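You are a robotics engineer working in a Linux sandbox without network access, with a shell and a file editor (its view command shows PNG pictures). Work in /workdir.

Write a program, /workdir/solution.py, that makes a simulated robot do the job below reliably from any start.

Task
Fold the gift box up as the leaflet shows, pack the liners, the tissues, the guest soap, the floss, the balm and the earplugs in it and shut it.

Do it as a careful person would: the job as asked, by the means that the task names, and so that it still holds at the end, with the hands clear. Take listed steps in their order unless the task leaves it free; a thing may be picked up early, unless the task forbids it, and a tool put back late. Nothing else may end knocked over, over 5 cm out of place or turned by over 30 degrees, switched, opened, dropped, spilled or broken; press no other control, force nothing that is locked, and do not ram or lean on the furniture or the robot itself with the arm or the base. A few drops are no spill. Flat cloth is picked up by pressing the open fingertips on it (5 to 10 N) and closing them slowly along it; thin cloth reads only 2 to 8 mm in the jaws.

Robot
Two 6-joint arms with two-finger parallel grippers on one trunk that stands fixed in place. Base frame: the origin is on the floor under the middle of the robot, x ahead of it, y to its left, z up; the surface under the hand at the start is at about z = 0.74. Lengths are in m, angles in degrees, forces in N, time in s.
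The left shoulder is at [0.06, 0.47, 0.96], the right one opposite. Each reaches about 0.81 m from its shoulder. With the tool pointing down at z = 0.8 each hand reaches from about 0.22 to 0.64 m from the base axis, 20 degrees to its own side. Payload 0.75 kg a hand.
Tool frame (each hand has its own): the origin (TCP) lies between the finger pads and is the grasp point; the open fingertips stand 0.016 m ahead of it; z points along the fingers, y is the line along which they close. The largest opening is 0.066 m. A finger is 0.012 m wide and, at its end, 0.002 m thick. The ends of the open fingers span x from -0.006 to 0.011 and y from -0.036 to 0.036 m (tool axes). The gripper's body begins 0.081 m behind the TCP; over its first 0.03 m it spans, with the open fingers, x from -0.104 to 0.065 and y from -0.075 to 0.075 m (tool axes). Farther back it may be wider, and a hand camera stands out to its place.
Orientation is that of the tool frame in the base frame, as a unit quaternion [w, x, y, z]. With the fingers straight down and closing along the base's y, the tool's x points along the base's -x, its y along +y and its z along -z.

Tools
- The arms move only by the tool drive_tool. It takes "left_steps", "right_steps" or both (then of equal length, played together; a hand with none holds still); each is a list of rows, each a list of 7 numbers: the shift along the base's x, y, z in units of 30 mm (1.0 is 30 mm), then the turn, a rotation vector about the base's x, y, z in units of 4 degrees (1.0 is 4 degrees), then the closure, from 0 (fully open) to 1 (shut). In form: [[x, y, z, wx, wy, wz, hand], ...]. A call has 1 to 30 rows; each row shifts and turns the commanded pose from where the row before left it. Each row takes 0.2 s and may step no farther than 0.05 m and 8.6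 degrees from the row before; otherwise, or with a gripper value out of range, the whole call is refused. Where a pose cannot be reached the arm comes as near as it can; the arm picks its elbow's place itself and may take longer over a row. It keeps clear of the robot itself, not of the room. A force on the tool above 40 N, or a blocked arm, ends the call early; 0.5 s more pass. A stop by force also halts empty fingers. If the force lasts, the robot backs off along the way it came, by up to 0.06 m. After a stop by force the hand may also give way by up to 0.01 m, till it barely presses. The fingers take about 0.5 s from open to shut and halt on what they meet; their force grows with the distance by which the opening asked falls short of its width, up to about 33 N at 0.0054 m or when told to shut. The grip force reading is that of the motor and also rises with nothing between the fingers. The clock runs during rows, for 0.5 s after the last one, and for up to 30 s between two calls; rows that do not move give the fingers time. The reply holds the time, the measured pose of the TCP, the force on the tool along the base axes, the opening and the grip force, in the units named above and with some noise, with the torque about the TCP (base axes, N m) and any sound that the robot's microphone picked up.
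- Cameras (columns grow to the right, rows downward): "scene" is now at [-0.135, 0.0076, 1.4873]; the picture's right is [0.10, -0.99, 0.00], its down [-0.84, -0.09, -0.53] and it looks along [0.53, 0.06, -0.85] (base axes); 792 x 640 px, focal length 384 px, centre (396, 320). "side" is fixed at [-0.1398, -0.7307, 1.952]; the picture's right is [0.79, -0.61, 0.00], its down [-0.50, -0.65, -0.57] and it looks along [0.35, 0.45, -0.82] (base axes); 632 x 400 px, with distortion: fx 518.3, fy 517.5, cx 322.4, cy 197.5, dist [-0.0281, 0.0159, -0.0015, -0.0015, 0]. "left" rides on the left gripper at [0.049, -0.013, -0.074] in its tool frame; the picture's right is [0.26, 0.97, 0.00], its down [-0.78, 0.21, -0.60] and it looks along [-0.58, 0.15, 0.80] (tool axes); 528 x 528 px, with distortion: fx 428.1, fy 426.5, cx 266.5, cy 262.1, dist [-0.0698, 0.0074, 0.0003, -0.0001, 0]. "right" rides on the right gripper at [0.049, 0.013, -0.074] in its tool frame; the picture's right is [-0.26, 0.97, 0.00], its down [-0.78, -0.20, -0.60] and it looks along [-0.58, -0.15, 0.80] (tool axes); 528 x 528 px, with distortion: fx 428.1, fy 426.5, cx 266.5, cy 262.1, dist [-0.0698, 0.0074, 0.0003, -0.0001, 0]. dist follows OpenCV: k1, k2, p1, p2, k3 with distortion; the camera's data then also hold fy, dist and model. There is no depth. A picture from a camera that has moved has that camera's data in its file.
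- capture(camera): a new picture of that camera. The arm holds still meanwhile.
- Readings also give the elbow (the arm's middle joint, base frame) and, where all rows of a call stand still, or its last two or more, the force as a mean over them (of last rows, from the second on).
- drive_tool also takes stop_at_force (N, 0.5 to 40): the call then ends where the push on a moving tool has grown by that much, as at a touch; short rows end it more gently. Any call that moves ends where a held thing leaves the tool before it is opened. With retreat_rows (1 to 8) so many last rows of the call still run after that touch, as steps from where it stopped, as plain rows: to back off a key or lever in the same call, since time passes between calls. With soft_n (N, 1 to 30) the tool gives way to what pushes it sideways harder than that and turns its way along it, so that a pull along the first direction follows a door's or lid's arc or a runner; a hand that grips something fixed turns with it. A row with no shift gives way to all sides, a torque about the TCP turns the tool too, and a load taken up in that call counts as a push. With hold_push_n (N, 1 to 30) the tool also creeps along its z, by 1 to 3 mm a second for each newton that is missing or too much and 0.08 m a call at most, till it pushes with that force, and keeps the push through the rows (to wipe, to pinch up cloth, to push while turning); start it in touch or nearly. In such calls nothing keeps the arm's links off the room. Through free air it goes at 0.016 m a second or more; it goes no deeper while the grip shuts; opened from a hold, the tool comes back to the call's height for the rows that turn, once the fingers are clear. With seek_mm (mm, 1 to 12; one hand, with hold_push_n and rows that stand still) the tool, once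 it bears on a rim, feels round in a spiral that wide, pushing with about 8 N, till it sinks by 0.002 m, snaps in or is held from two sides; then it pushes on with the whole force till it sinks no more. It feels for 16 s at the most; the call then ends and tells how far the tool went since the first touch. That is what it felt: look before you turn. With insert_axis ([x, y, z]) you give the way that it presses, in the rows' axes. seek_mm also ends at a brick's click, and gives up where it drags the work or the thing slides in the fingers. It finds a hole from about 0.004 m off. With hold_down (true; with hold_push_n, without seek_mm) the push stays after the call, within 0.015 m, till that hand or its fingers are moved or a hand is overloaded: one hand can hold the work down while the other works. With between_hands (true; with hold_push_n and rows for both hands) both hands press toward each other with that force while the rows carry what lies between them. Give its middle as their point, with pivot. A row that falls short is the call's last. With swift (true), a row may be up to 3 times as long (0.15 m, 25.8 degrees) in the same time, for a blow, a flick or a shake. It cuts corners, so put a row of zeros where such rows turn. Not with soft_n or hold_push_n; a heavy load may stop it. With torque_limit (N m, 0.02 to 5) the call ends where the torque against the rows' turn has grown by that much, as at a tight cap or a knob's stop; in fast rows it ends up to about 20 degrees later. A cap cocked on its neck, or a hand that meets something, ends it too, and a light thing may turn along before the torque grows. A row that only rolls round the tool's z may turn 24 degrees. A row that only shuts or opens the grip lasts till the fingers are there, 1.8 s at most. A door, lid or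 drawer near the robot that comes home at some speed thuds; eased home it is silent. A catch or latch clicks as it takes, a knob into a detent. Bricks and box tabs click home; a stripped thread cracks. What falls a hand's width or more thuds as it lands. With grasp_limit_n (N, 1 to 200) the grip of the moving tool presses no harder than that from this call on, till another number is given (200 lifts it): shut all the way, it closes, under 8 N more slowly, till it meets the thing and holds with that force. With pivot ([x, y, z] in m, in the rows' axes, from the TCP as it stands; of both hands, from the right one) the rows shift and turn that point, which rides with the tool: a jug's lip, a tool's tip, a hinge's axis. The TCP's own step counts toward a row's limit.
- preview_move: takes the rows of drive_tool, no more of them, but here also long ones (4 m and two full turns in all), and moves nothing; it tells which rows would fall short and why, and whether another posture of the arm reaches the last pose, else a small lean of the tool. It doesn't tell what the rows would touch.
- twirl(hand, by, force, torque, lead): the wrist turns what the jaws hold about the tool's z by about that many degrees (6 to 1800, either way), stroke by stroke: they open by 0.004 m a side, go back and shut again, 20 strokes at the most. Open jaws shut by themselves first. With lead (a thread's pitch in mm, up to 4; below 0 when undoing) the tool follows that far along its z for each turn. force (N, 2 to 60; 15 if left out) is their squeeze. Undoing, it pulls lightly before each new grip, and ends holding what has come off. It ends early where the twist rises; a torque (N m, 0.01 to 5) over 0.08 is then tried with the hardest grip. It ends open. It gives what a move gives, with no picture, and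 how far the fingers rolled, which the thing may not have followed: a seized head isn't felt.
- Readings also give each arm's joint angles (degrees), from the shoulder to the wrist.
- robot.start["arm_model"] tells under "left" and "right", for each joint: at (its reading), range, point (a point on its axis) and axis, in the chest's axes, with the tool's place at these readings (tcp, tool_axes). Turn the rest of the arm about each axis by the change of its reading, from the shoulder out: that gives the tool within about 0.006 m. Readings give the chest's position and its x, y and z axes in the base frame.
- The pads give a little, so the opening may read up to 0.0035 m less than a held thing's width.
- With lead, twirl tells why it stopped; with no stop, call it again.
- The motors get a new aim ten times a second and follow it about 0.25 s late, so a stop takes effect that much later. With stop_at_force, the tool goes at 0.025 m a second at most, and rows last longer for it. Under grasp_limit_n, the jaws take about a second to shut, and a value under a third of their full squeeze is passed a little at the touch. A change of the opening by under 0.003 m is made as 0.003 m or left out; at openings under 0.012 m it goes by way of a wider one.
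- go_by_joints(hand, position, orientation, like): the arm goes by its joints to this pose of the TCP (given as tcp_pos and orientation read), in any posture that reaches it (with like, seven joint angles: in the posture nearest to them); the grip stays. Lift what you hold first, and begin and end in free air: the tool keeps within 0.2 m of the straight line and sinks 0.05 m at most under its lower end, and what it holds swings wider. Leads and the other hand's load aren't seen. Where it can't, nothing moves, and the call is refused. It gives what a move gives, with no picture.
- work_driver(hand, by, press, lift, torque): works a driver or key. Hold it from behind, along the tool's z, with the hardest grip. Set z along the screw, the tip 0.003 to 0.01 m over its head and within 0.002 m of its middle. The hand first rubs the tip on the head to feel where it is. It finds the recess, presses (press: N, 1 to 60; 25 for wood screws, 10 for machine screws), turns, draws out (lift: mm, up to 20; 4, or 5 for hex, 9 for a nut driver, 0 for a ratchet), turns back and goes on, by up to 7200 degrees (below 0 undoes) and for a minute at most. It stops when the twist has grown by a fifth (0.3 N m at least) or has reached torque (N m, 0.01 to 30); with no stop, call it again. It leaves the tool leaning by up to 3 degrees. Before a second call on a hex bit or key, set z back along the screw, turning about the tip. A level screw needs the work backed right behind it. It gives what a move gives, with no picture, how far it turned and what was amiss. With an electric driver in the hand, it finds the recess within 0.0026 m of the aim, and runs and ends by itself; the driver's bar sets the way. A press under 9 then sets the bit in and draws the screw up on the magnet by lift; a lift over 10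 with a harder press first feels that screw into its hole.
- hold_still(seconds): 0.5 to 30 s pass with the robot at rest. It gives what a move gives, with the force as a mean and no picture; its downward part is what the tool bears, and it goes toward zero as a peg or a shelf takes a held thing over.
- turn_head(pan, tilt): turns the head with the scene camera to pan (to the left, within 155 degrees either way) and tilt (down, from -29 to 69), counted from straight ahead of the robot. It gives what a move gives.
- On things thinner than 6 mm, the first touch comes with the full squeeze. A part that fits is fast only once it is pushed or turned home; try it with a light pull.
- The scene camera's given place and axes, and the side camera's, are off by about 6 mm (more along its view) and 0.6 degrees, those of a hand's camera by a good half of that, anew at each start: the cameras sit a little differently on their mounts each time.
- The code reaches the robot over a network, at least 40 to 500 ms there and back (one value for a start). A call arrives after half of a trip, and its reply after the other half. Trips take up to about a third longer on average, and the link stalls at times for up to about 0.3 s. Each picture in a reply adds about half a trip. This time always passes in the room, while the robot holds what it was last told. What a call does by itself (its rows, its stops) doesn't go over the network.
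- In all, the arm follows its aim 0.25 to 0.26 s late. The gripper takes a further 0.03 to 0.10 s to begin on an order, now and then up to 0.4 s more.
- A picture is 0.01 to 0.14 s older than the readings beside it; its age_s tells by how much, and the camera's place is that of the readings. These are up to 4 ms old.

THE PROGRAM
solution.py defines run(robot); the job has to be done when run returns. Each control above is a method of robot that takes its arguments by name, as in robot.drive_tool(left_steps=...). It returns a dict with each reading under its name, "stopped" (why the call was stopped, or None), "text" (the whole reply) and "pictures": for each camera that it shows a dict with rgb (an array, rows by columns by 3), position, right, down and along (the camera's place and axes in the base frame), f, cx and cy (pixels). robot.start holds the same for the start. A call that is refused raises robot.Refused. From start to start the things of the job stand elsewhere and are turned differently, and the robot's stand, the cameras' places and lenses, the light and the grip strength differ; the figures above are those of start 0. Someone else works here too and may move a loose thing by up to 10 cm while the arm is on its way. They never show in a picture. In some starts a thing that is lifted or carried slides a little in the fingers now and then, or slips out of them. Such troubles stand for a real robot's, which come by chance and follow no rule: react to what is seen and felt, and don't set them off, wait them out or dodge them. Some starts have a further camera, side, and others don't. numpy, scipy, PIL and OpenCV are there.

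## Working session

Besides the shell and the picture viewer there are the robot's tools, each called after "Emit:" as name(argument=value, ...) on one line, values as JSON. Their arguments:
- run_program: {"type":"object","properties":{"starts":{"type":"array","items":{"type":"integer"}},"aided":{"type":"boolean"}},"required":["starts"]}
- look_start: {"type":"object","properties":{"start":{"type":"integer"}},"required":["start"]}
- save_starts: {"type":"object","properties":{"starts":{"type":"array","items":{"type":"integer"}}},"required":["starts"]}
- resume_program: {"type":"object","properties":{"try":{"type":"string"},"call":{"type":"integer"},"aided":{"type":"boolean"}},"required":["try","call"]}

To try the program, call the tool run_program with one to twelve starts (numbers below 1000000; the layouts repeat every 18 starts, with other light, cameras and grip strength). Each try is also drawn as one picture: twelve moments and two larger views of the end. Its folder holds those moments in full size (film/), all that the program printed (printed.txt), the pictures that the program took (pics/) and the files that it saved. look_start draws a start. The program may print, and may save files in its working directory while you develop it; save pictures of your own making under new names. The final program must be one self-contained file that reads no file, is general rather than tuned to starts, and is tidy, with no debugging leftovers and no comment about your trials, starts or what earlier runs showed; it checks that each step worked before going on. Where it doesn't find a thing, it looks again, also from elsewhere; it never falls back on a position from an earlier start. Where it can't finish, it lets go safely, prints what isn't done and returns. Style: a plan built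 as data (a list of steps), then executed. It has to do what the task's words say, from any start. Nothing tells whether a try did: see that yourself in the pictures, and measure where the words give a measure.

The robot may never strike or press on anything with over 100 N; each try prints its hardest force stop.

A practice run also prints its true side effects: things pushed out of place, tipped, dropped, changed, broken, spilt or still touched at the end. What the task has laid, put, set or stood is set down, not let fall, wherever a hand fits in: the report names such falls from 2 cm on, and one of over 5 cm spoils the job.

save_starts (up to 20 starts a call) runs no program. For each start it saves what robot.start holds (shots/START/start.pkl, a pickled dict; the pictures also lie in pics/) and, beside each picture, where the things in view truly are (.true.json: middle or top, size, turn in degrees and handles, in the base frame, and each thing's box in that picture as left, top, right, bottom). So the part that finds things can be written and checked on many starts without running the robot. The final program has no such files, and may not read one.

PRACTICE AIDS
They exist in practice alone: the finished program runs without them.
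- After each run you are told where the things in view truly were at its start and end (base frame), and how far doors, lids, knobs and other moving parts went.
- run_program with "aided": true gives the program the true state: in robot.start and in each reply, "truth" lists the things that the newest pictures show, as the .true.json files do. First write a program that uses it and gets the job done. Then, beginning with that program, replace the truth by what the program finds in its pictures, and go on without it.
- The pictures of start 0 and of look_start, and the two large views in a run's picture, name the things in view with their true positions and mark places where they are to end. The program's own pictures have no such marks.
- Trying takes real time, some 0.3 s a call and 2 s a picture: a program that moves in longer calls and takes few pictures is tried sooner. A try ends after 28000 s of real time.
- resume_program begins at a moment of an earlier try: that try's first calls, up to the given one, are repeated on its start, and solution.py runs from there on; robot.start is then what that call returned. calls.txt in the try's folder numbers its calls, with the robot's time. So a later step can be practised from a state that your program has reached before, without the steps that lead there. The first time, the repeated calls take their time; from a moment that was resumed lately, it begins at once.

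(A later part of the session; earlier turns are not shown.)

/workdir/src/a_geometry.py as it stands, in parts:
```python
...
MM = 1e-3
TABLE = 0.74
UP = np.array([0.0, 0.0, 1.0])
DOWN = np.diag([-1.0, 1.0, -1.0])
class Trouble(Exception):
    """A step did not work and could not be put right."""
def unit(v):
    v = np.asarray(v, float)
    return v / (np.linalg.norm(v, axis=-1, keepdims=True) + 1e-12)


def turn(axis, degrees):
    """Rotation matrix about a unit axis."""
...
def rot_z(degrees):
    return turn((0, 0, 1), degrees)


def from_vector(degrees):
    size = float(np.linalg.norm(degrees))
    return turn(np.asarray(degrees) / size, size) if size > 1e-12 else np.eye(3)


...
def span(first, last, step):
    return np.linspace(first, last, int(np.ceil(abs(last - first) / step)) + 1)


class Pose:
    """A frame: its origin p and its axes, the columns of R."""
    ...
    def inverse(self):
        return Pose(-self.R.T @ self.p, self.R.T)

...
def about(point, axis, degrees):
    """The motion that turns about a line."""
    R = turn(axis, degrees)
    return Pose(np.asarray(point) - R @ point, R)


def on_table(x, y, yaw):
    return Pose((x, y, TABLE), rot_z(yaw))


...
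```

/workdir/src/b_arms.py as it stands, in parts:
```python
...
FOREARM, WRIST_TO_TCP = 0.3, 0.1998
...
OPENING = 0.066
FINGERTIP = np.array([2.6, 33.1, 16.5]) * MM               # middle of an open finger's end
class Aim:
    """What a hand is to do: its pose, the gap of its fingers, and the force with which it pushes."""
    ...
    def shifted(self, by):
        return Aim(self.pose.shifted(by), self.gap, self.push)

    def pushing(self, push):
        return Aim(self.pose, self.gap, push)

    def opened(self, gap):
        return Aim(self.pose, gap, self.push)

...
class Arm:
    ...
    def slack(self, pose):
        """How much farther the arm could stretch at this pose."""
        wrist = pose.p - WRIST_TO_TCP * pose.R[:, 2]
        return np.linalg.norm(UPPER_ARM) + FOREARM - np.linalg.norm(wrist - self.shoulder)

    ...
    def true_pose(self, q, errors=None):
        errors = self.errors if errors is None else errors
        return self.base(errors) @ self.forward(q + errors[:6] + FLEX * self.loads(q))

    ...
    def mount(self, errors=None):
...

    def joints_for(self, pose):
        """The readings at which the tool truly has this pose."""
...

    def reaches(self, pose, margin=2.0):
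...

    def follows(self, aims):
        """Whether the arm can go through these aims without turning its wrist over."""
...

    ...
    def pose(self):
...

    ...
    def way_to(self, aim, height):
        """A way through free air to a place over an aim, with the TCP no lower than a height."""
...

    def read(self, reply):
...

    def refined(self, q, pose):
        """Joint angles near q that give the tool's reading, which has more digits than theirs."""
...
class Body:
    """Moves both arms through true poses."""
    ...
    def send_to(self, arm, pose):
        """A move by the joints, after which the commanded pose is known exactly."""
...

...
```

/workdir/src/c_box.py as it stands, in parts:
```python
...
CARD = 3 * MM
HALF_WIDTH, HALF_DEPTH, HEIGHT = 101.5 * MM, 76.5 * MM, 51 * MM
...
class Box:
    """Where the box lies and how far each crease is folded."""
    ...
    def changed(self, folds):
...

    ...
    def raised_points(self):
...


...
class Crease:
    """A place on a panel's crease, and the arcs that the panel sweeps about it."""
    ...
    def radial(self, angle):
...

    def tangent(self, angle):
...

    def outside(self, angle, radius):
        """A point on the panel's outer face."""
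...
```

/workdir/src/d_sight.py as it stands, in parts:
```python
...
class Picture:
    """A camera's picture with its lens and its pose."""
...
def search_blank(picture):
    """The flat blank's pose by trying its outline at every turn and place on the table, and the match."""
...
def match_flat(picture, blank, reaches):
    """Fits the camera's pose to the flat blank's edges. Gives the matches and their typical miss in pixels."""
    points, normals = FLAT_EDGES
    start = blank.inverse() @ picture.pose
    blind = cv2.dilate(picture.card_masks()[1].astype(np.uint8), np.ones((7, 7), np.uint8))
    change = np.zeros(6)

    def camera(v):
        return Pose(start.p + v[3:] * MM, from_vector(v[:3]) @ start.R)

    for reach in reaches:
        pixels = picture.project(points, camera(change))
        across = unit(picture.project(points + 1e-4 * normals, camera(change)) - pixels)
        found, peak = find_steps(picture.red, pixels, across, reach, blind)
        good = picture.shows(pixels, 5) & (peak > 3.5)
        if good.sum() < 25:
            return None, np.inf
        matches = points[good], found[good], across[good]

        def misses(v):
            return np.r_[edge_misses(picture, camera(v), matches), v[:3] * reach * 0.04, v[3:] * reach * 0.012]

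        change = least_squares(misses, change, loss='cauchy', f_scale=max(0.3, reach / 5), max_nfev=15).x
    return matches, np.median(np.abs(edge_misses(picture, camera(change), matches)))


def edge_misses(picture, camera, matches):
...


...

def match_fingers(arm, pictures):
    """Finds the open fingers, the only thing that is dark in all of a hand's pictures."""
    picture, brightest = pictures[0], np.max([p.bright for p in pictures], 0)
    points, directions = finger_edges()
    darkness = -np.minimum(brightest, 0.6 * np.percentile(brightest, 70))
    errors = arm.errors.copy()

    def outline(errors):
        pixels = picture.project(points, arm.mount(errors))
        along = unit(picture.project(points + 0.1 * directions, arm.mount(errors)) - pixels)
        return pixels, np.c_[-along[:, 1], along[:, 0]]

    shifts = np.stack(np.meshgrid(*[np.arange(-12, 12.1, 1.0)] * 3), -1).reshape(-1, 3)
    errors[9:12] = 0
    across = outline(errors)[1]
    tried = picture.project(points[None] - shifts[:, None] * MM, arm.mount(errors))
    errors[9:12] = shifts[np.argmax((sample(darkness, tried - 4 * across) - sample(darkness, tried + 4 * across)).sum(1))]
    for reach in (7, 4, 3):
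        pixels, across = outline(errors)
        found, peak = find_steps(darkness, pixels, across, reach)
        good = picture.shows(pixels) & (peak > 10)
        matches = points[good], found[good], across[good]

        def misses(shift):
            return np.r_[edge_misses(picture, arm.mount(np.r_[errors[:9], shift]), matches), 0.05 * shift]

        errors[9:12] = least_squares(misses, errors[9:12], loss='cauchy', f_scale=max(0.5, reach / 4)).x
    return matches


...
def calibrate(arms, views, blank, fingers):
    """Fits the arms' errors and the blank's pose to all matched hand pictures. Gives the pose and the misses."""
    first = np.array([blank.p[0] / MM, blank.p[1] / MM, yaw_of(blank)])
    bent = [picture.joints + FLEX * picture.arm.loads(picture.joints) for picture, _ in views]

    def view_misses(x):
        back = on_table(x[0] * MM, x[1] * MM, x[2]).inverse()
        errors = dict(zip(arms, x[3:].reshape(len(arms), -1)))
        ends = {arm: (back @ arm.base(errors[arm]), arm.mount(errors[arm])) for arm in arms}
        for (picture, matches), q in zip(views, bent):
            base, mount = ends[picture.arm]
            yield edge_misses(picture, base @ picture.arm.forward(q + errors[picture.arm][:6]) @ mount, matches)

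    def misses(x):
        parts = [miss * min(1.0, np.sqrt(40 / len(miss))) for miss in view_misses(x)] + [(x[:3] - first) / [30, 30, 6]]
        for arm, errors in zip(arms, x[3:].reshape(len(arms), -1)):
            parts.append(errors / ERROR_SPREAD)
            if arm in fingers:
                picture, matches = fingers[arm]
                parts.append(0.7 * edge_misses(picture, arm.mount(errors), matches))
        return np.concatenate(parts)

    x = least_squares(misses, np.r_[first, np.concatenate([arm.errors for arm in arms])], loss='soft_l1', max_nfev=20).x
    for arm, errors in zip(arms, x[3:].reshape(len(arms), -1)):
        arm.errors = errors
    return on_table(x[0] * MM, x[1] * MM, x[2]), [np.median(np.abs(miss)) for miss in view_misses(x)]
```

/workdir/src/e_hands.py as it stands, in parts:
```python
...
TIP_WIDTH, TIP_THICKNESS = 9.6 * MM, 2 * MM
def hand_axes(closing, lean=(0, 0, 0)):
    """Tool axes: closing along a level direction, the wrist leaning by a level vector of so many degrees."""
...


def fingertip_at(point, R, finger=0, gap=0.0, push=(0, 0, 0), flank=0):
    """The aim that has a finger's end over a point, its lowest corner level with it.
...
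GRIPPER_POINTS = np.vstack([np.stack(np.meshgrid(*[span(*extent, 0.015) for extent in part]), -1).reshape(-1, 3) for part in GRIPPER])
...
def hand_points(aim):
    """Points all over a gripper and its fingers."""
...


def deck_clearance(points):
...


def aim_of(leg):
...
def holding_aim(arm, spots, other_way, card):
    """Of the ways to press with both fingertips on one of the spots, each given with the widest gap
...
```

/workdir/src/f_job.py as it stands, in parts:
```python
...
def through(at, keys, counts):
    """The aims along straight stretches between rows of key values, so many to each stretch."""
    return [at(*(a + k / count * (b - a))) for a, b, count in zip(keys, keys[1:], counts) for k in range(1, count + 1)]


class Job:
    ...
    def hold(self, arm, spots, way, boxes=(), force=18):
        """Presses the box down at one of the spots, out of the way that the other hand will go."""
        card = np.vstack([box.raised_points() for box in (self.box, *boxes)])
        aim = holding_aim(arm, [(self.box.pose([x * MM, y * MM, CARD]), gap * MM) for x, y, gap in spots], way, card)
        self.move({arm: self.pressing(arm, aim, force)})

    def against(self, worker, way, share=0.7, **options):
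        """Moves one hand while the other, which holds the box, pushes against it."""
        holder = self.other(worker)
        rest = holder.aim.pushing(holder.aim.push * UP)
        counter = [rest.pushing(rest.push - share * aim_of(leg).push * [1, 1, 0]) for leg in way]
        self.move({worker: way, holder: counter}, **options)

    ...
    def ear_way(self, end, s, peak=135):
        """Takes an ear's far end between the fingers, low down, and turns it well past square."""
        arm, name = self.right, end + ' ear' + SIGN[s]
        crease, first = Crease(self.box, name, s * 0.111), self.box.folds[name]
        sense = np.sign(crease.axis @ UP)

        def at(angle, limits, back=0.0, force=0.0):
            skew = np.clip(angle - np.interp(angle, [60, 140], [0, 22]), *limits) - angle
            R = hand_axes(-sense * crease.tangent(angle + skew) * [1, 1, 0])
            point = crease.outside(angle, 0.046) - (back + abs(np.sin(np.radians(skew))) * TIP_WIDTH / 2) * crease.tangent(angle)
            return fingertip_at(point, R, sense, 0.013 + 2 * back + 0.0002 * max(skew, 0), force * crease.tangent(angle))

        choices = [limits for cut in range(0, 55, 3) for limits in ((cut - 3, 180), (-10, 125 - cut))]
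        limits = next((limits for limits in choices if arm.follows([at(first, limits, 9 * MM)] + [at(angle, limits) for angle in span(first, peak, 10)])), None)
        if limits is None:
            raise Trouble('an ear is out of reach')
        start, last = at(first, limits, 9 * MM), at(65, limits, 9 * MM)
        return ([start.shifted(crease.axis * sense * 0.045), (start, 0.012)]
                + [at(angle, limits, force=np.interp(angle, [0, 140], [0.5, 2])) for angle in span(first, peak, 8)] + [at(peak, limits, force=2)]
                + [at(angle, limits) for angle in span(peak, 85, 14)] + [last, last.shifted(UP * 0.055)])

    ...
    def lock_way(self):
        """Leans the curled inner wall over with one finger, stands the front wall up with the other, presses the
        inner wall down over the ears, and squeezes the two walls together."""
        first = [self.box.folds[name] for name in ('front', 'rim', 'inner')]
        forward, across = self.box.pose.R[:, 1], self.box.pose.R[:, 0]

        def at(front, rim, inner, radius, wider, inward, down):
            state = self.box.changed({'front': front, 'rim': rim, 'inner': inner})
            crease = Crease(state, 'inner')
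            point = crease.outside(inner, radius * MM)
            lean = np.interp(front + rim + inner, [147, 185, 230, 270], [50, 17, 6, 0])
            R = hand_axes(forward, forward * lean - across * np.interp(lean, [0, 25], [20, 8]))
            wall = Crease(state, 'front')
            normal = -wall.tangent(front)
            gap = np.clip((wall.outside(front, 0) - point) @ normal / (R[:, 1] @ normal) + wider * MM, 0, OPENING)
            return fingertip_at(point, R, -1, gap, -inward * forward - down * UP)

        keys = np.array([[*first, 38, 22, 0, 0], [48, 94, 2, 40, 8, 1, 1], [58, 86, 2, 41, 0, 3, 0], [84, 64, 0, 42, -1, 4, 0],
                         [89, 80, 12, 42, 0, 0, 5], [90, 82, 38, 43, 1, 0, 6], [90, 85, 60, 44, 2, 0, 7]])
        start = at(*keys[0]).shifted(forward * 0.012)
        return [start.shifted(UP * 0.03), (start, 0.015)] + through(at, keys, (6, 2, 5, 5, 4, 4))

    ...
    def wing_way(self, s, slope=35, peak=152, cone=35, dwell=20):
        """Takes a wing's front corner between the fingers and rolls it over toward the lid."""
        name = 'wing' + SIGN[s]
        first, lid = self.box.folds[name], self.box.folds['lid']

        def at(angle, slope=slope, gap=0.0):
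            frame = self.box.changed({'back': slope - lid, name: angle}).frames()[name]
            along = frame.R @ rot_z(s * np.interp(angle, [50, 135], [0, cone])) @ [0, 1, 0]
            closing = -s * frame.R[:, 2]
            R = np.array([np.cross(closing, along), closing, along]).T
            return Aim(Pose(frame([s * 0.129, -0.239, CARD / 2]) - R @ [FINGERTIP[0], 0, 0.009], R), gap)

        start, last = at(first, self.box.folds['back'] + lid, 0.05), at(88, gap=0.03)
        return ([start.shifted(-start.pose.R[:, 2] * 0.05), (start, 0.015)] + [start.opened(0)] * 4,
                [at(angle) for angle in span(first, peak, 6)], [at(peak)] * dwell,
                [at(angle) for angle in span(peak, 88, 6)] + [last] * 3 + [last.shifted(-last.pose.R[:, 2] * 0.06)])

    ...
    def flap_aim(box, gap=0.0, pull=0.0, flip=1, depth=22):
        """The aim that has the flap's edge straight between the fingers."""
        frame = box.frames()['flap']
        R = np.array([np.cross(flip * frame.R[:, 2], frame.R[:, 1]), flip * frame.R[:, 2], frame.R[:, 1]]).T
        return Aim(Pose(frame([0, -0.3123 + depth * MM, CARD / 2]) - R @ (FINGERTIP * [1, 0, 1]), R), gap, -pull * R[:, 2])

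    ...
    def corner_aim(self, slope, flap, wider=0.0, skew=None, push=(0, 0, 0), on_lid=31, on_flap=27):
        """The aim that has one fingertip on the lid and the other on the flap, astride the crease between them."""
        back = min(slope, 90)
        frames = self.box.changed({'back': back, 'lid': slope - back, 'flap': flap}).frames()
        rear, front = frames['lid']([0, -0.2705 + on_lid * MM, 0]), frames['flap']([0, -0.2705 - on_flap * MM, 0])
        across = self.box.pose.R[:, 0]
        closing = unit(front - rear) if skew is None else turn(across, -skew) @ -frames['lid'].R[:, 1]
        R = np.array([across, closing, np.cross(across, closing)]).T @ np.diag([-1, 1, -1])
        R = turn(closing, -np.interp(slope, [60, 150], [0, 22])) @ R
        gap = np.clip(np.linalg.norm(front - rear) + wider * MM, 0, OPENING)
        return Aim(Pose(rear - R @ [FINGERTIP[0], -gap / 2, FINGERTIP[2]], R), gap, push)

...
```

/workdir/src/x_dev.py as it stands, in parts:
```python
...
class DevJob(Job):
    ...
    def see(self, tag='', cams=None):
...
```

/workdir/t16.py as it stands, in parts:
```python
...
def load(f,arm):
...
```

```bash
cd /workdir; cp -r src src_old; cat > src/f_ways.py <<'E'

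# ------------------------------------------------------- the ways of the hands
# A way is a list of aims. Card springs back, so each crease is bent well past where it is to stay.

SIDE_WIDTH = 50.5 * MM
SIGN = {1: '+', -1: '-'}


def through(at, keys, counts):
    """The aims along straight stretches between rows of key values, so many to each stretch."""
    keys = np.array(keys, float)
    return [at(*(a + k / count * (b - a))) for a, b, count in zip(keys, keys[1:], counts) for k in range(1, count + 1)]


def pry_ways(box, s, peak=48, push=9):
    """The ways to press a finger's pad against a flat side's edge, and to flick the side up by it."""
    crease = Crease(box, 'side' + SIGN[s])

    def at(angle, beyond=0.0, radial=0.0, down=0.0):
        force = -radial * crease.radial(angle) + min(angle / 10, 2.5) * crease.tangent(angle) - down * UP
        R = hand_axes(box.pose.R[:, 0], crease.out * (3 - 0.2 * angle))
        return fingertip_at(crease.outside(angle, SIDE_WIDTH + beyond), R, s, 0.055, force)

    start, last = at(0, 7 * MM), at(20, 10 * MM)
    touch = [start.shifted(UP * 0.03), (start.shifted(UP * 0.01), 0.02), (at(0, 7 * MM, down=4), 0.004), (at(0, 0, 3, 4), 0.003), at(0, 0, push, 4)]
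    flick = ([at(0, 0, push, 4)] * 2 + [at(angle, 0, push) for angle in span(0, peak, 8)]
             + [at(peak, 0, push), at(peak - 8, 0, push), at(peak - 16, 0, 5), at(peak - 22, 0, 1), last, last.shifted(UP * 0.04)])
    return touch, flick


def side_way(box, s, peak=147):
    """Takes a side by its raised edge and bends it over as far as it goes."""
    name = 'side' + SIGN[s]
    crease, first = Crease(box, name, -0.01), box.folds[name]

    def at(angle, share=1.0):
        R = hand_axes(box.pose.R[:, 0], crease.out * np.interp(angle, [40, 90], [2, 12]))
        if angle < 80:
            point = crease.outside(angle, SIDE_WIDTH) - 11 * MM * UP
            point[2] = max(point[2], TABLE + MM)
        else:
            point = crease.outside(angle, SIDE_WIDTH - 10 * MM)
        force = np.interp(angle, [0, 90], [2, 4.5]) * crease.tangent(angle) - np.interp(angle, [30, 70], [4, 0]) * crease.radial(angle)
        return fingertip_at(point, R, s, np.interp(angle, [70, 125], [0.055, 0.02]), force * share)

    start, last = at(first, 0).shifted(crease.out * 0.012), at(70, 0)
    return ([start.shifted(UP * 0.04), (start, 0.01), (at(first), 0.004)] + [at(angle) for angle in span(first, peak, 7)]
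            + [at(peak, share=4)] * 12 + [at(peak)] + [at(angle, 0) for angle in span(peak, 70, 9)] + [last.shifted(UP * 0.05)])


def ear_way(box, arm, end, s, peak=135):
    """Takes an ear's far end between the fingers, low down, and turns it past square."""
    name = end + ' ear' + SIGN[s]
    crease, first = Crease(box, name, s * 0.111), box.folds[name]
    sense = np.sign(crease.axis @ UP)

    def at(angle, limits, back=0.0, force=0.0):
        skew = np.clip(angle - np.interp(angle, [60, 140], [0, 22]), *limits) - angle
        R = hand_axes(-sense * crease.tangent(angle + skew) * [1, 1, 0])
        point = crease.outside(angle, 0.046) - (back + abs(np.sin(np.radians(skew))) * TIP_WIDTH / 2) * crease.tangent(angle)
        return fingertip_at(point, R, sense, 0.013 + 2 * back + 0.0002 * max(skew, 0), force * crease.tangent(angle))

    for limits in [limits for cut in range(0, 55, 3) for limits in ((cut - 3, 180), (-10, 125 - cut))]:
        if arm.follows([at(first, limits, 9 * MM)] + [at(angle, limits) for angle in span(first, peak, 10)]):
            break
    else:
        raise Trouble('an ear is out of reach')
    start, last = at(first, limits, 9 * MM), at(65, limits, 9 * MM)
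    return ([start.shifted(crease.axis * sense * 0.045), (start, 0.012)]
            + [at(angle, limits, force=np.interp(angle, [0, 140], [0.5, 2])) for angle in span(first, peak, 8)] + [at(peak, limits, force=2)]
            + [at(angle, limits) for angle in span(peak, 85, 14)] + [last, last.shifted(UP * 0.055)])


def squeeze_way(box, end, s, first=50):
    """Sweeps a folded ear on with one finger and squeezes it flat against its side."""
    outboard = s * box.pose.R[:, 0]
    R = hand_axes(box.pose.R[:, 0] * (1 if end == 'front' else -1))

    def at(angle, back=0.0, force=0.0):
        crease = Crease(box.changed({'side' + SIGN[s]: np.interp(angle, [70, 150], [84, 95])}), end + ' ear' + SIGN[s], s * 0.131)
        ahead = crease.tangent(angle)
        pad = crease.outside(angle, 0.039) - ahead * (back + np.abs(ahead @ R) @ [9 * MM, 4 * MM, 0]) + outboard * 4 * MM
        gap = (crease.origin - pad) @ outboard + np.interp(angle, [105, 135], [22, 3]) * MM
        return fingertip_at(pad, R, -np.sign(R[:, 1] @ outboard), max(gap, 0.013), force * ahead * abs(ahead @ R[:, 0]))

    start, last = at(first, 5 * MM), at(85, 5 * MM)
    return ([start.shifted(UP * 0.035), (start, 0.012)] + [at(angle, force=3) for angle in span(first, 165, 9)]
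            + [at(175).opened(0)] * 7 + [at(angle) for angle in span(160, 95, 13)] + [last, last.shifted(UP * 0.05)])


def side_grip(box, arm, s, along, lean):
    """The aim, with open fingers, at which they would close on an upright side; the wrist leans toward the front."""
    frame = box.changed({'side' + SIGN[s]: 89}).frames()['side' + SIGN[s]]
    R = hand_axes(box.pose.R[:, 0] * -arm.side, box.pose.R[:, 1] * lean)
    return fingertip_at(frame([s * 0.126, along, CARD / 2]), R, gap=0.04)


def tilt_ways(box, arm, peak=64):
    """Takes a side by its top and tips the floor up about the crease of the front wall, which the other hand keeps flat.
    The first way ends where the crease is slack again, the second lays the box down."""
    crease, grip = Crease(box, 'front'), side_grip(box, arm, 1, -0.01, -45)

    def at(angle, force=0.0):
        return Aim(about(crease.origin, crease.axis, -angle) @ grip.pose, 0.0, force * (turn(crease.axis, -angle) @ UP))

    return ([grip.shifted(UP * 0.05), (grip, 0.015)] + [at(0)] * 4 + [at(angle, min(angle / 10, 2)) for angle in span(0, peak, 5)]
            + [at(peak, 2)] * 9 + [at(angle) for angle in span(peak, peak / 2, 6)],
            [at(angle) for angle in span(peak / 2, 0, 5)] + [grip] * 3 + [grip.shifted(UP * 0.07)])


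def curl_way(box):
    """With one fingertip on the front wall and the other finger under the inner wall's edge, rolls the wall top far over."""
    front, rim = box.folds['front'], box.folds['rim'] + box.folds['inner']
    forward = box.pose.R[:, 1]

    def at(front, rim, slope, wider, raised, force):
        frames = box.changed({'front': front, 'rim': rim, 'inner': 0}).frames()
        point = frames['front']([-0.01, 0.117, CARD + raised * MM])
        R = hand_axes(forward, forward * (90 - slope))
        gap = (frames['inner']([0, 0.1823, 0]) - point) @ R[:, 1] + wider * MM
        return fingertip_at(point, R, -1, min(gap, OPENING), -UP * force)

    slope = max(63, front + rim + 25)
    keys = [[front, rim, slope, 12, 6, 0], [front, rim, slope, 0, 0, 3], [front - 8, 85, 134, 0, 0, 7], [15, 131, 146, 0, 0, 5]]
    start, last = at(*keys[0]), at(front - 8, 72, 105, 22, 5, 0)
    return ([start.backed(0.07), (start, 0.015)] + through(at, keys, (2, 12, 7)) + [at(*keys[-1])] * 8
            + [at(front - 8, 85, 125, 4, 0, 2), last, last.shifted(UP * 0.07)])


def lock_way(box):
    """Leans the curled inner wall over with one finger, stands the front wall up with the other, presses the
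    inner wall down over the ears, reaches down astride the two walls and squeezes them together."""
    across, forward = box.pose.R[:, 0], box.pose.R[:, 1]

    def at(front, rim, inner, radius, wider, inward, down):
        state = box.changed({'front': front, 'rim': rim, 'inner': inner})
        point = Crease(state, 'inner').outside(inner, radius * MM)
        lean = np.interp(front + rim + inner, [147, 185, 230, 270], [50, 17, 6, 0])
        R = hand_axes(forward, forward * lean - across * np.interp(lean, [0, 25], [20, 8]))
        wall = Crease(state, 'front')
        normal = -wall.tangent(front)
        gap = np.clip((wall.outside(front, 0) - point) @ normal / (R[:, 1] @ normal) + wider * MM, 0, OPENING)
        return fingertip_at(point, R, -1, gap, -inward * forward - down * UP)

    def astride(gap, down):
        return fingertip_at(box.pose([0, 0.079 - gap / 2, CARD + MM]), hand_axes(forward, -across * 20), gap=gap, push=-UP * down)

    keys = [[box.folds['front'], box.folds['rim'], box.folds['inner'], 38, 22, 0, 0], [48, 94, 2, 40, 8, 1, 1], [58, 86, 2, 41, 0, 3, 0],
            [84, 64, 0, 42, -1, 4, 0], [89, 80, 12, 42, 0, 0, 5], [90, 82, 38, 43, 1, 0, 6], [90, 85, 60, 44, 2, 0, 7]]
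    start = at(*keys[0]).shifted(forward * 0.012)
    return ([start.shifted(UP * 0.03), (start, 0.015)] + through(at, keys, (6, 2, 5, 5, 4, 4))
            + [astride(0.036, 7)] * 3 + [astride(gap, 3) for gap in (0.028, 0.02, 0.012)] + [astride(0.011, 2).opened(0)] * 3)


def front_grip(box):
    """The aim, with open fingers, at which they would close on the double wall."""
    return fingertip_at(box.pose([0, 0.072, 0.028]), hand_axes(box.pose.R[:, 1], -box.pose.R[:, 0] * 20), gap=0.032)


def flap_aim(box, gap=0.0, pull=0.0, depth=18):
    """The aim that has the flap's edge straight between the fingers."""
    frame = box.frames()['flap']
    R = np.array([np.cross(frame.R[:, 2], frame.R[:, 1]), frame.R[:, 2], frame.R[:, 1]]).T
    return Aim(Pose(frame([0, -0.3123 + depth * MM, CARD / 2]) - R @ (FINGERTIP * [1, 0, 1]), R), gap, -pull * R[:, 2])


def raise_ways(box, grip, tip=20, peak=101):
    """One hand, at its grip on a side, tips the box forward; the other takes the flap, which has come off the table,
    and swings the back wall up by it. The ways to tip, to take, and of both hands while it swings."""
    first = box.folds['back'] - 3

    def tipped(angle):
        return about(box.pose([0, HALF_DEPTH, 0]), box.pose.R[:, 0], -angle)

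    def at(angle, back, pull=0.0, press=0.0):
        return flap_aim(Box(tipped(angle) @ box.pose, {**box.folds, 'back': back}), pull=pull, depth=22)

    def held(angle, back=0.0, pull=0.0, press=0.0):
        return Aim(tipped(angle) @ grip.pose, 0.0, -UP * press - at(angle, back, pull).push)

    start, last = at(tip - 2, first).opened(OPENING), at(0, 50).opened(0.05)
    keys = [[tip - 2, first, 0, 0], [tip - 2, first, 6, 0], [0, 28, 6, 5], [0, 42, 1, 8], [0, peak, 0, 8], [0, peak, 0, 8], [0, 50, 0, 8]]
    counts = (2, 8, 3, 9, 2, 6)
    return ([(grip, 0.015)] + [held(0)] * 4 + [held(angle) for angle in span(0, tip, 3)],
            [start.backed(0.05), (start, 0.015)] + [start.opened(0)] * 4,
            through(held, keys, counts), through(at, keys, counts) + [last] * 3 + [last.backed(0.05)])


def wing_ways(box, s, slope=35, peak=152):
    """Takes a wing's front corner between the fingers and rolls it over toward the lid."""
    name = 'wing' + SIGN[s]
    first, lid = box.folds[name], box.folds['lid']

    def at(angle, slope=slope, gap=0.0):
        frame = box.changed({'back': slope - lid, name: angle}).frames()[name]
        along = frame.R @ rot_z(s * np.interp(angle, [50, 135], [0, 21])) @ [0, 1, 0]
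        closing = -s * frame.R[:, 2]
        R = np.array([np.cross(closing, along), closing, along]).T
        return Aim(Pose(frame([s * 0.130, -0.241, CARD / 2]) - R @ [FINGERTIP[0], 0, 0.009], R), gap)

    start, last = at(first, box.folds['back'] + lid, 0.05), at(88, gap=0.03)
    return ([start.backed(0.05), (start, 0.015)] + [start.opened(0)] * 4 + [at(angle) for angle in span(first, peak, 6)],
            [at(peak)] * 15, [at(angle) for angle in span(peak, 88, 6)] + [last] * 3 + [last.backed(0.06)])


def flap_ways(box, slope=20, peak=140):
    """Takes the flap between the fingers and swings it over."""
    def at(angle, gap=0.0):
        return flap_aim(box.changed({'back': slope - box.folds['lid'], 'flap': angle}), gap)

    start, last = flap_aim(box, 0.05), at(peak / 2, 0.04)
    return ([start.backed(0.05), (start, 0.015)] + [start.opened(0)] * 4, [at(angle) for angle in span(box.folds['flap'], peak, 6)] + [at(peak)] * 3,
            [at(angle) for angle in span(peak, peak / 2, 6)] + [last] * 3 + [last.backed(0.05)])


def corner_aim(box, slope, flap, wider, skew=None, push=(0, 0, 0)):
    """The aim that has one fingertip on the lid and the other on the flap, astride the crease between them."""
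    back = min(slope, 90)
    frames = box.changed({'back': back, 'lid': slope - back, 'flap': flap}).frames()
    rear, front = frames['lid']([0, -0.2395, 0]), frames['flap']([0, -0.2975, 0])
    across = box.pose.R[:, 0]
    closing = unit(front - rear) if skew is None else turn(across, -skew) @ -frames['lid'].R[:, 1]
    R = turn(closing, -np.interp(slope, [60, 150], [0, 22])) @ np.array([-across, closing, -np.cross(across, closing)]).T
    gap = np.clip(np.linalg.norm(front - rear) + wider * MM, 0, OPENING)
    return Aim(Pose(rear - R @ [FINGERTIP[0], -gap / 2, FINGERTIP[2]], R), gap, push)


def shut_ways(box):
    """Lifts the lid, pinches the flap far in, lowers the lid with the flap behind the front wall, and lets the flap go."""
    first, flap, forward = box.folds['back'] + box.folds['lid'], box.folds['flap'], box.pose.R[:, 1]

    def at(*shape, **options):
        return corner_aim(box, *shape, **options)

    start = at(first - 3, flap, 40, 100 - first)
    lift = ([start.backed(0.05), (start, 0.015)]
            + [at(slope, flap, 40, np.interp(slope, [first, 78], [100 - first, flap / 2 - 1])) for slope in span(first, 78, 4)])
    pinch = ([at(78, flap, 8), at(78, flap, 0)] + [at(np.interp(angle, [flap, 130], [78, 88]), angle, -2) for angle in span(flap, 130, 8)]
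             + [at(slope, 130, -2, push=forward * 2) for slope in span(88, 100, 4)])
    lower = [at(slope, 130, -2, push=forward) for slope in span(100, 170, 4)]
    keys = ((171, 125, -2), (171, 112, 0), (172, 98, 2, 35), (174, 96, 10, 12), (177, 93, 10, -3), (180, 90, 10, -10), (180, 90, 10, -10))
    return lift, pinch, lower, [at(*key, push=-UP * 3) for key in keys]
E
python3 - <<'E'
import re
s=open('/workdir/src/b_arms.py').read()
s=s.replace('''    def pushing(self, push):
        return Aim(self.pose, self.gap, push)
''','''    def backed(self, distance):
        return self.shifted(-distance * self.pose.R[:, 2])

    def pushing(self, push):
        return Aim(self.pose, self.gap, push)
''')
open('/workdir/src/b_arms.py','w').write(s)
E
rm src/f_job.py; python3 - <<'E'
import json,glob
for i in (0,3,7,12,17):
    for f in glob.glob(f'/workdir/shots/{i}/pics/*scene.true.json'):
        d=json.load(open(f)); print(i,[k for k in d if k!='things'],[t['name'] for t in d['things']])
E
cat runs/078_start16/calls.txt | tail -5 | cut -c1-200; ls runs/078_start16/pics | head -20
```

```text
0 ['time_s'] ['gift box', 'liners', 'gift box inside', 'tissues', 'guest soap', 'floss', 'balm', 'earplugs', 'gift box front wall', 'gift box wall top', 'gift box right front ear', 'gift box inner wall', 'gift box right side', 'goods tray', 'gift box left front ear', 'gift box left side']
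3 ['time_s'] ['gift box', 'liners', 'gift box inside', 'tissues', 'guest soap', 'floss', 'balm', 'earplugs', 'goods tray', 'gift box right front ear', 'gift box wall top', 'gift box front wall', 'gift box inner wall', 'gift box right side', 'gift box left front ear', 'gift box right back ear']
7 ['time_s'] ['gift box', 'liners', 'gift box inside', 'tissues', 'guest soap', 'floss', 'balm', 'earplugs', 'gift box left side', 'goods tray', 'gift box left back ear', 'gift box back wall', 'gift box left front ear', 'gift box left lid wing', 'gift box front wall', 'gift box lid']
12 ['time_s'] ['gift box', 'liners', 'gift box inside', 'tissues', 'guest soap', 'floss', 'balm', 'earplugs', 'gift box front wall', 'gift box right side', 'gift box wall top', 'gift box right front ear', 'gift box inner wall', 'gift box back wall', 'gift box right back ear', 'gift box left side']
17 ['time_s'] ['gift box', 'liners', 'gift box inside', 'tissues', 'guest soap', 'floss', 'balm', 'earplugs', 'gift box right front ear', 'goods tray', 'gift box wall top', 'gift box right side', 'gift box inner wall', 'gift box front wall', 'gift box right back ear', 'gift box left front ear']
443 1172.1 s drive_tool
444 1172.2 s capture
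445 1182.9 s hold_still
446 1183.1 s capture
447 1183.3 s capture
485_scene.json
485_scene.png
486_scene.json
486_scene.png
488_scene.json
488_scene.png
491_scene.json
491_scene.png
493_scene.json
493_scene.png
494_right.json
494_right.png
497_scene.json
497_scene.png
498_right.json
498_right.png
500_scene.json
500_scene.png
502_scene.json
502_scene.png
```

```bash
cd /workdir; cat > src/g_goods.py <<'E'

# ---------------------------------------------------------------- the goods
# A good's frame: origin in the middle of its foot, x along the width by which it is taken, y along its length.

Good = namedtuple('Good', 'size place')
GOODS = {name: Good(np.array(size) * MM, np.array([*place, 3]) * MM) for name, size, place in (
    ('liners', (35, 46, 25), (54, -23)), ('tissues', (35, 46, 25), (0, -23)), ('guest soap', (36, 50, 20), (-54, -23)),
    ('floss', (40, 44, 17), (0, 31)), ('balm', (41, 41, 19), (-55, 30)), ('earplugs', (34, 48, 24), (53, 30)))}
TRAY_SIZE, TRAY_FLOOR = np.array([170, 250, 12]) * MM, 4 * MM


def block_points(size, pitch=7 * MM):
    """Points all through a block that stands on its origin."""
    return np.stack(np.meshgrid(*[span(-size[i] / 2, size[i] / 2, pitch) for i in (0, 1)], span(0, size[2], pitch)), -1).reshape(-1, 3)


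def good_grip(pose, lean, flip, gap):
    """The aim at which the fingers stand low on either side of a good, the wrist leaning along its length."""
    return fingertip_at(pose([0, -0.00012 * lean, 7 * MM]), hand_axes(flip * pose.R[:, 0], pose.R[:, 1] * lean), gap=gap)


def carrying_aims(arm, name, pose, place, obstacles, limit):
    """The grip on a good and the aim that sets it down, within reach and with the most room.
    The hand keeps short of a limit in x, which rises like a leaning board."""
    width, length, _ = GOODS[name].size
    obstacles = cKDTree(obstacles)

    def room(aim):
        if not arm.follows([aim, aim.backed(0.07), aim.shifted(UP * 0.075)]) or arm.slack(aim.pose) < 0.012:
            return -np.inf
        points = hand_points(aim)
        body = points[:len(GRIPPER_POINTS)]
        return min(obstacles.query(body, distance_upper_bound=0.03)[0].min() / 0.018,
                   obstacles.query(points[len(body):], distance_upper_bound=0.03)[0].min() / 0.008, deck_clearance(points) / 0.015,
                   (limit + 0.57 * (points[:, 2] - TABLE) - points[:, 0]).min() / 0.015 + 1, (body[:, 2].min() - TABLE) / 0.02, 1.0)

    best = (-np.inf, None)
    for flip, lean in itertools.product((1, -1), range(0, 41, 5)):
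        takes = [good_grip(pose @ Pose(R=rot_z(about_turn)), lean, flip, width + 0.018) for about_turn in range(0, 360, 20 if name == 'balm' else 180)]
        take = max(takes, key=lambda aim: room(aim) - 0.0005 * abs(arm.joints_for(aim.pose)[5]))
        for tilt in (0, 5, 10, 15):
            tipped = about(place([0, length / 2, 0]), place.R[:, 0], -tilt)
            put = Aim(tipped @ good_grip(place, lean, flip, 0).pose, width + 0.006)
            score = min(room(take), room(put)) - 0.012 * tilt - 0.003 * lean
            if score > best[0]:
                best = (score, (take, put))
    if best[0] < -0.1:
        raise Trouble(f'the {name} cannot be reached')
    return best[1]
E
sed -i 's/^import re$/import re\nfrom collections import namedtuple/' src/a_geometry.py
cat >> src/e_hands.py <<'E'


def viewing_aim(arm, target, heading, distance, slant=28):
    """The aim at which a hand's camera sees a point just past the open fingertips, as steeply as the arm's reach allows."""
    level = rot_z(heading) @ [1, 0, 0]
    right = np.cross(UP, level)
    for slant in np.arange(slant, 75, 2.0):
        along = turn(right, -slant) @ -UP
        camera = Pose(target - distance * (turn(right, -9) @ along), np.array([right, np.cross(along, right), along]).T)
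        pose = camera @ arm.mount().inverse()
        if arm.slack(pose) > 0.015 and arm.reaches(pose):
            break
    return Aim(pose, OPENING)
E
cat > src/h_job.py <<'E'

# ------------------------------------------------------------------ the job

CLEAR = TABLE + 0.11        # a TCP this high passes over the walls
OVER_LID = TABLE + 0.17     # and this high over the open lid
TRIES = 3


class Job:
    """What is known of the things on the table, and the work on them."""

    def __init__(self, robot):
        self.body = Body(robot)
        self.robot, self.left, self.right = robot, self.body.left, self.body.right
        self.box = self.tray = None
        self.scene_error = Pose()       # the scene camera's true pose in its given frame
        self.goods = {}
        self.locked = False

    # ---- looking

    def picture(self, arm=None):
        """A picture of a hand's camera, or else of the scene camera, with the camera's true pose."""
        name = arm.name if arm else 'scene'
        picture = Picture(self.robot.capture(camera=name)['pictures'][name])
        if arm:
            picture.arm, picture.joints = arm, arm.refined(arm.joints, picture.given @ arm.drawn_mount.inverse())
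            picture.pose = arm.true_pose(picture.joints) @ arm.mount()
        else:
            picture.pose = picture.given @ self.scene_error
        return picture

    def find_blank(self):
        for pan, tilt in ((-5, 55), (-25, 55), (15, 50)):
            self.body.take(self.robot.turn_head(pan=pan, tilt=tilt))
            picture = self.picture()
            blank, match = search_blank(picture)
            if match > 0.6:
                return blank, picture
        raise Trouble('the flat box is not to be seen')

    def survey(self):
        """Finds the flat box, and learns from views of it how the arms and the cameras truly stand."""
        arms, views, fingers = [self.right, self.left], [], {}
        parks = {arm: Pose((0.33, 0.42 * arm.side, 1.02), DOWN) for arm in arms}
        for arm in arms:
            self.body.send_to(arm, parks[arm])
        blank = first = self.find_blank()[0]
        for arm in arms:
            own = []
            for aim in itertools.islice(survey_aims(arm, blank, own), 14):
                self.move({arm: [aim] * 3})
                picture = self.picture(arm)
                matches, miss = match_flat(picture, blank, (60, 45, 30, 20, 12, 6, 3, 2)[4 * (len(own) > 1):])
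                if miss < 0.4:
                    own.append(picture)
                    views.append((picture, matches))
                    blank = calibrate(arms, views, blank, fingers)
            self.move({arm: [Aim(parks[arm], OPENING)]})
            if len(own) < 5:
                raise Trouble(f'the {arm.name} camera does not make out the box')
            fingers[arm] = (own[0], match_fingers(arm, own))
        blank = calibrate(arms, views, blank, fingers)
        last, scene = self.find_blank()
        if max(np.divide(first.gap(last), (0.009, 4))) > 1 or match_flat(scene, blank, (9, 6, 3, 2))[1] > 0.5:
            raise Trouble('the box was moved')
        self.scene_error = scene.given.inverse() @ scene.pose
        self.box = Box(blank)
        self.find_tray(scene)

    def view(self):
        """Lifts the hands off and has them look at the box from its front and its back."""
        self.lift(self.left, self.right)
        open_lid = 15 < self.box.folds['back'] < 75
        ways = {}
        for arm, heading in ((self.left, -68), (self.right, 112)):
            target = self.box.pose([0, -0.12, 0.05] if open_lid and arm is self.right else [0, 0.01, 0.02])
            ways[arm] = arm.way_to(viewing_aim(arm, target, heading, 0.36), self.height())
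        self.move({arm: way + way[-1:] for arm, way in ways.items()})

    # ---- moving

    def move(self, ways, **options):
        self.body.move(ways, **options)

    def other(self, arm):
        return self.left if arm is self.right else self.right

    def height(self):
        """How high a TCP has to be to pass over the box."""
        return max(CLEAR, self.box.raised_points()[:, 2].max(initial=0) + 0.045)

    def lift(self, *arms):
        """Takes hands straight up, clear of the box, and makes sure where they are told to be."""
        ways = {}
        for arm in arms:
            aim = arm.aim.pushing((0, 0, 0))
            if aim.pose.p[2] < self.height() - 0.005:
                ways[arm] = [(aim.shifted(UP * 0.01), 0.005), aim.shifted(UP * max(0.011, self.height() - aim.pose.p[2]))]
        if ways:
            self.move(ways)
        for arm in arms:
            if not arm.sure:
                self.body.send_to(arm, arm.forward(arm.joints).shifted(UP * 0.015))

    def aside(self, arm):
        self.move({arm: arm.way_to(Aim(Pose((0.33, self.box.pose.p[1] + 0.44 * arm.side, TABLE + 0.2), DOWN), 0.04), self.height())})

    def press(self, arm, aim, force, height=CLEAR):
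        self.move({arm: arm.way_to(aim, height) + [(aim.shifted(UP * 0.01), 0.02), (aim, 0.004), aim.shifted(-UP * MM).pushing(-UP * force)]})

    def hold(self, arm, spots, way, boxes=()):
        """Presses the box down at one of the spots, out of the way that the other hand will go."""
        card = np.vstack([box.raised_points() for box in (self.box, *boxes)])
        self.press(arm, holding_aim(arm, [(self.box.pose([x * MM, y * MM, CARD]), gap * MM) for x, y, gap in spots], way, card), 18)

    def pinch(self, arm, grip, force=0.0):
        """Closes the fingers on a wall and bears down on it."""
        shut = grip.opened(0)
        self.move({arm: arm.way_to(grip, self.height()) + [(grip, 0.015)] + [shut] * 4 + [shut.pushing(-UP * force)]}, grasp_limit_n=200)

    def unpinch(self, arm, gap=0.032):
        aim = arm.aim.pushing((0, 0, 0))
        self.move({arm: [aim] + [aim.opened(gap)] * 3 + [aim.opened(gap).shifted(UP * 0.05)]})

    def against(self, worker, way, **options):
        """Moves one hand while the other, which holds the box, pushes against it."""
        holder = self.other(worker)
        rest = holder.aim.pushing(holder.aim.push * UP)
        counter = [rest.pushing(rest.push - 0.7 * aim_of(leg).push * [1, 1, 0]) for leg in way]
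        self.move({worker: way, holder: counter}, **options)

    def approach(self, arm, way, height=None):
        self.move({arm: arm.way_to(aim_of(way[0]), height or self.height())})

    def work(self, arm, way, height=CLEAR, **options):
        self.approach(arm, way, height)
        self.against(arm, way, **options)

    def bring(self, x, y):
        """Slides the box over the table to where the next fold is within reach, unless it is there."""
        arm, goal = self.right, on_table(x, y, 0)
        for _ in range(TRIES):
            if max(np.divide(self.box.pose.gap(goal), (0.011, 4))) < 1:
                return
            motion, heading = goal @ self.box.pose.inverse(), unit(goal.p - self.box.pose.p)
            self.aside(self.left)
            if self.locked:
                self.pinch(arm, side_grip(self.box, arm, 1, 0, -10))
                self.move({arm: [Aim(motion @ arm.aim.pose, 0, heading)] * 2}, step=0.012)
                self.unpinch(arm)
            else:
                self.hold(arm, [(0, -20, 60), (0, -45, 50), (0, -55, 35)], [self.left.aim])
                start = arm.aim.pushing(-UP * 11)
                self.move({arm: [start] + [Aim(motion @ start.pose, start.gap, start.push + 3 * heading)] * 2}, step=0.01, swing=3)
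            self.box = Box(goal, self.box.folds)
            self.see()
        if max(np.divide(self.box.pose.gap(goal), (0.025, 8))) > 1:
            raise Trouble('the box does not slide')

    def beside_tray(self, room, nearest):
        """The y of a box that has so much room toward the tray."""
        return min(nearest, self.tray(block_points(TRAY_SIZE, 1))[:, 1].min() - room)

    # ---- folding

    def pry_side(self, s):
        self.bring(0.357 - 0.032 * s, -0.23)
        touch, flick = pry_ways(self.box, s)
        self.hold(self.left, [(-s * 10, 62, 60), (-s * 40, 102, 60)], touch + flick)
        self.work(self.right, touch)
        out = s * self.box.pose.R[:, 0]
        miss = out * (out @ (self.right.pose.p - self.right.aim.pose.p))
        self.against(self.right, [aim.shifted(miss) for aim in flick])
        self.see({'side' + SIGN[s]: (0, 8, 40)})

    def fold_side(self, s):
        self.bring(0.357 - 0.032 * s, -0.23)
        way = side_way(self.box, s)
        self.hold(self.left, [(-s * 40, 102, 60), (-s * 55, 158, 60)], way)
        self.work(self.right, way)
        self.see({'side' + SIGN[s]: (0, 86, 100), 'front ear' + SIGN[s]: (-25, -10, 5), 'back ear' + SIGN[s]: (-25, -10, 5)})

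    def fold_ear(self, end, s):
        self.bring(0.368, -0.225)
        name = end + ' ear' + SIGN[s]
        fold = ear_way(self.box, self.right, end, s) if self.box.folds[name] < 58 else []
        squeeze = squeeze_way(self.box, end, s)
        self.hold(self.left, [(0, 55, 60), (-s * 30, 102, 60)] if end == 'back' else [(-s * 55, 158, 60), (-s * 72, 165, 35)], fold + squeeze)
        if fold:
            self.work(self.right, fold)
        self.work(self.right, squeeze, TABLE + 0.08, grasp_limit_n=15)
        self.see({name: (-20, 86, 125), 'side' + SIGN[s]: (55, 78, 95)})

    def raise_front(self):
        self.bring(0.368, -0.225)
        up, down = tilt_ways(self.box, self.right)
        crease = Crease(self.box, 'front')
        boxes = [Box(about(crease.origin, crease.axis, -angle) @ self.box.pose, {**self.box.folds, 'front': angle}) for angle in (25, 50, 64)]
        self.hold(self.left, [(0, 106, 24)], up, boxes)
        self.work(self.right, up, grasp_limit_n=200)
        self.lift(self.left)
        self.aside(self.left)
        self.move({self.right: down})
        self.see({'front': (0, 28, 45), 'side+': (70, 88, 95)})

    def curl_top(self):
        way = curl_way(self.box)
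        self.aside(self.left)
        self.approach(self.right, way)
        self.move({self.right: way})
        self.see({'front': (5, 20, 45), 'rim': (0, 56, 85)})

    def lock_front(self):
        self.bring(0.335, self.beside_tray(0.115, -0.13))
        left, pose, heard = self.left, self.box.pose, self.body.clicks
        self.press(self.right, fingertip_at(pose([0, -0.045, CARD]), hand_axes(pose.R[:, 0], -pose.R[:, 1] * 28), gap=0.04), 18)
        way = lock_way(self.box)
        self.approach(left, way)
        self.against(left, way[:8])
        self.against(left, way[8:])
        pinch = left.aim.pushing((0, 0, 0))
        self.move({left: [pinch] * 2 + [pinch.opened(0.016)] * 3 + [pinch.opened(0.03), pinch.opened(0.03).shifted(UP * 0.07)]})
        top = fingertip_at(pose([0, 0.072, 0.054]), hand_axes(pose.R[:, 0], pose.R[:, 1] * 20), gap=0.02)
        for force in (8, 16):
            self.press(left, top, force, TABLE + 0.08)
            if self.body.clicks > heard:
                self.locked = True
                break
        self.see({'front': (20, 90, 95), 'rim': (40, 85, 110), 'inner': (0, 95, 115), 'side+': (70, 90, 95), 'side-': (70, 90, 95)})

    def back_grip(self):
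        self.bring(0.395, self.beside_tray(0.115, -0.13))
        return side_grip(self.box, self.left, -1, -0.02, 30)

    def raise_back(self):
        tip, take, held, swing = raise_ways(self.box, self.back_grip())
        self.move({self.left: self.left.way_to(aim_of(tip[0]), CLEAR) + tip, self.right: self.right.way_to(take[0], CLEAR)}, grasp_limit_n=200)
        self.move({self.right: take})
        self.move({self.left: held, self.right: swing})
        self.unpinch(self.left)
        self.see({'back': (0, 32, 55)})

    def bend(self, ways):
        """One hand holds the box by a side while the other bends a part of the lid."""
        self.approach(self.right, ways[0])
        for way in ways:
            self.move({self.right: way})
        self.unpinch(self.left)

    def fold_wing(self, s):
        self.pinch(self.left, self.back_grip(), 8)
        self.bend(wing_ways(self.box, s))
        self.see({'wing' + SIGN[s]: (0, 86, 105)})

    def fold_flap(self):
        self.back_grip()
        self.pinch(self.left, front_grip(self.box), 8)
        self.bend(flap_ways(self.box))
        self.see({'flap': (-20, 73, 95)})

    # ---- packing

    def pack(self, name):
        arm, good = self.left, GOODS[name]
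        self.bring(0.325, self.beside_tray(0.1, -0.075))
        self.aside(self.right)
        self.find_goods()
        others = [pose(block_points(GOODS[other].size)) for other, pose in self.goods.items() if other != name]
        limit = max(0.52, self.tray(block_points(TRAY_SIZE, 1))[:, 0].max() + 0.02)
        take, put = carrying_aims(arm, name, self.goods[name], self.box.pose @ Pose(good.place), np.vstack([self.box.raised_points(), *others]), limit)
        hover = take.backed(0.06).opened(OPENING)
        self.move({arm: arm.way_to(hover, hover.pose.p[2] + 0.02) + [hover] * 2})
        take = Aim(self.moved_since(name) @ take.pose, take.gap)
        shut, put_shut = take.opened(0), put.opened(0)
        self.move({arm: [take.backed(0.05), take.backed(0.035), (take, 0.012), take] + [shut] * 6}, grasp_limit_n=18)
        self.check_grip(name)
        self.move({arm: [(shut.shifted(UP * 0.02), 0.01)] + arm.way_to(put_shut, TABLE + 0.095)})
        self.check_grip(name)
        self.move({arm: [(put_shut.shifted(UP * 0.01), 0.015), (put_shut.pushing(-UP * 2), 0.005), put_shut.pushing(-UP * 2)]})
        self.move({arm: [put] * 4 + [(put.backed(0.03), 0.01), put.backed(0.07)]}, grasp_limit_n=200)
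        self.goods[name] = self.box.pose @ Pose(good.place)
        self.see()

    def check_grip(self, name):
        if not -0.006 < self.left.gap - GOODS[name].size[0] < 0.011:
            raise Trouble(f'the {name} is not in the fingers')

    def shut(self):
        left, right, grip = self.left, self.right, front_grip(self.box)
        self.pinch(left, grip, 6)
        lift, pinch, lower, free = shut_ways(self.box)
        self.approach(right, lift)
        self.move({right: lift})
        self.move({right: pinch})
        forward = self.box.pose.R[:, 1]
        self.move({left: [grip.opened(0)] + [grip] * 3 + [grip.shifted(UP * 0.04 + forward * 0.005), grip.shifted(UP * 0.08 + forward * 0.28)]})
        self.move({right: lower})
        self.move({right: free})
        self.box = self.box.changed({'back': 90, 'lid': 90, 'flap': 90})
        self.see({'back': (25, 90, 95), 'lid': (0, 90, 98), 'flap': (30, 88, 100)})
E
cat > src/i_plan.py <<'E'


# ----------------------------------------------------------------- the plan

Step = namedtuple('Step', 'words action arguments done')


def folded(**ranges):
    return lambda job: all(low <= job.box.folds[name] <= high for name, (low, high) in ranges.items())


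def make_plan():
    plan = [Step('find the box and the tray', Job.survey, (), lambda job: job.tray is not None)]
    ends = ((1, 'far'), (-1, 'near'))
    for s, end in ends:
        plan += [Step(f'lift the {end} side off the table', Job.pry_side, (s,), folded(**{'side' + SIGN[s]: (4, 110)})),
                 Step(f'fold the {end} side up', Job.fold_side, (s,), folded(**{'side' + SIGN[s]: (72, 110)}))]
    plan += [Step(f'fold the {end} {wall} ear in', Job.fold_ear, (wall, s), folded(**{f'{wall} ear' + SIGN[s]: (80, 125)}))
             for wall in ('back', 'front') for s, end in ends]
    plan += [Step('bend the front wall up', Job.raise_front, (), folded(front=(17, 100))),
             Step('fold the wall top over', Job.curl_top, (), folded(rim=(35, 120))),
             Step('press the inner wall down till its tabs click', Job.lock_front, (), lambda job: job.locked),
             Step('bend the back wall up', Job.raise_back, (), folded(back=(20, 100)))]
    plan += [Step(f'fold the {end} wing in', Job.fold_wing, (s,), folded(**{'wing' + SIGN[s]: (81, 110)})) for s, end in ends]
    plan += [Step('fold the flap in', Job.fold_flap, (), folded(flap=(62, 110)))]
    plan += [Step(f'pack the {name}', Job.pack, (name,), lambda job, name=name: job.is_packed(name)) for name in GOODS]
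    plan += [Step('shut the lid', Job.shut, (), folded(back=(84, 96), lid=(85, 96)))]
    return plan
E
python3 - <<'E'
s=open('/workdir/src/d_sight.py').read()
s=s.replace('''    """Fits the camera's pose to the flat blank's edges. Gives the matches and their typical miss in pixels."""''','''    """Fits the picture's pose to the flat blank's edges. Gives the matches and their typical miss in pixels."""''')
s=s.replace('''    return matches, np.median(np.abs(edge_misses(picture, camera(change), matches)))
''','''    picture.pose = blank @ camera(change)
    return matches, np.median(np.abs(edge_misses(picture, camera(change), matches)))
''')
s=s.replace('''to all matched hand pictures. Gives the pose and the misses."""''','''to all matched hand pictures. Gives that pose."""''')
s=s.replace('''    return on_table(x[0] * MM, x[1] * MM, x[2]), [np.median(np.abs(miss)) for miss in view_misses(x)]''','''    return on_table(x[0] * MM, x[1] * MM, x[2])''')
open('/workdir/src/d_sight.py','w').write(s)
E
cat >> src/e_hands.py <<'E'


def survey_aims(arm, blank, pictures, count=7):
    """Well-spread postures from which a hand's camera sees the flat blank, till there are pictures enough."""
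    chance = np.random.default_rng(1)
    for _ in range(20000):
        R = from_vector(np.r_[chance.uniform(-40, 40, 2), 0]) @ rot_z(chance.uniform(-90, 90) - arm.side * 30) @ DOWN
        camera = Pose(R=R) @ arm.mount()
        target = blank([chance.uniform(-0.07, 0.07), chance.uniform(0.05, 0.13), 0])
        aim = Aim(Pose(target - camera.R[:, 2] * (chance.uniform(0.2, 0.33) if len(pictures) > 1 else 0.34) - camera.p, R), OPENING)
        tcp, wrist, q = aim.pose.p, aim.backed(WRIST_TO_TCP).pose.p, arm.inverse(aim.pose)
        easy = q[2] > 35 and abs(q[3]) < 70 and 25 < q[4] < 112 and abs(q[5]) < 130
        free = tcp[2] > TABLE + 0.09 and 0.28 < tcp[0] < 0.47 and 0.27 < wrist[0] < 0.5
        if camera.R[2, 2] < -0.65 and easy and free and arm.reaches(aim.pose) and deck_clearance(hand_points(aim)) > 0.035:
            yield aim
        if len(pictures) >= count:
            return
E
```

```text
(no output)
```

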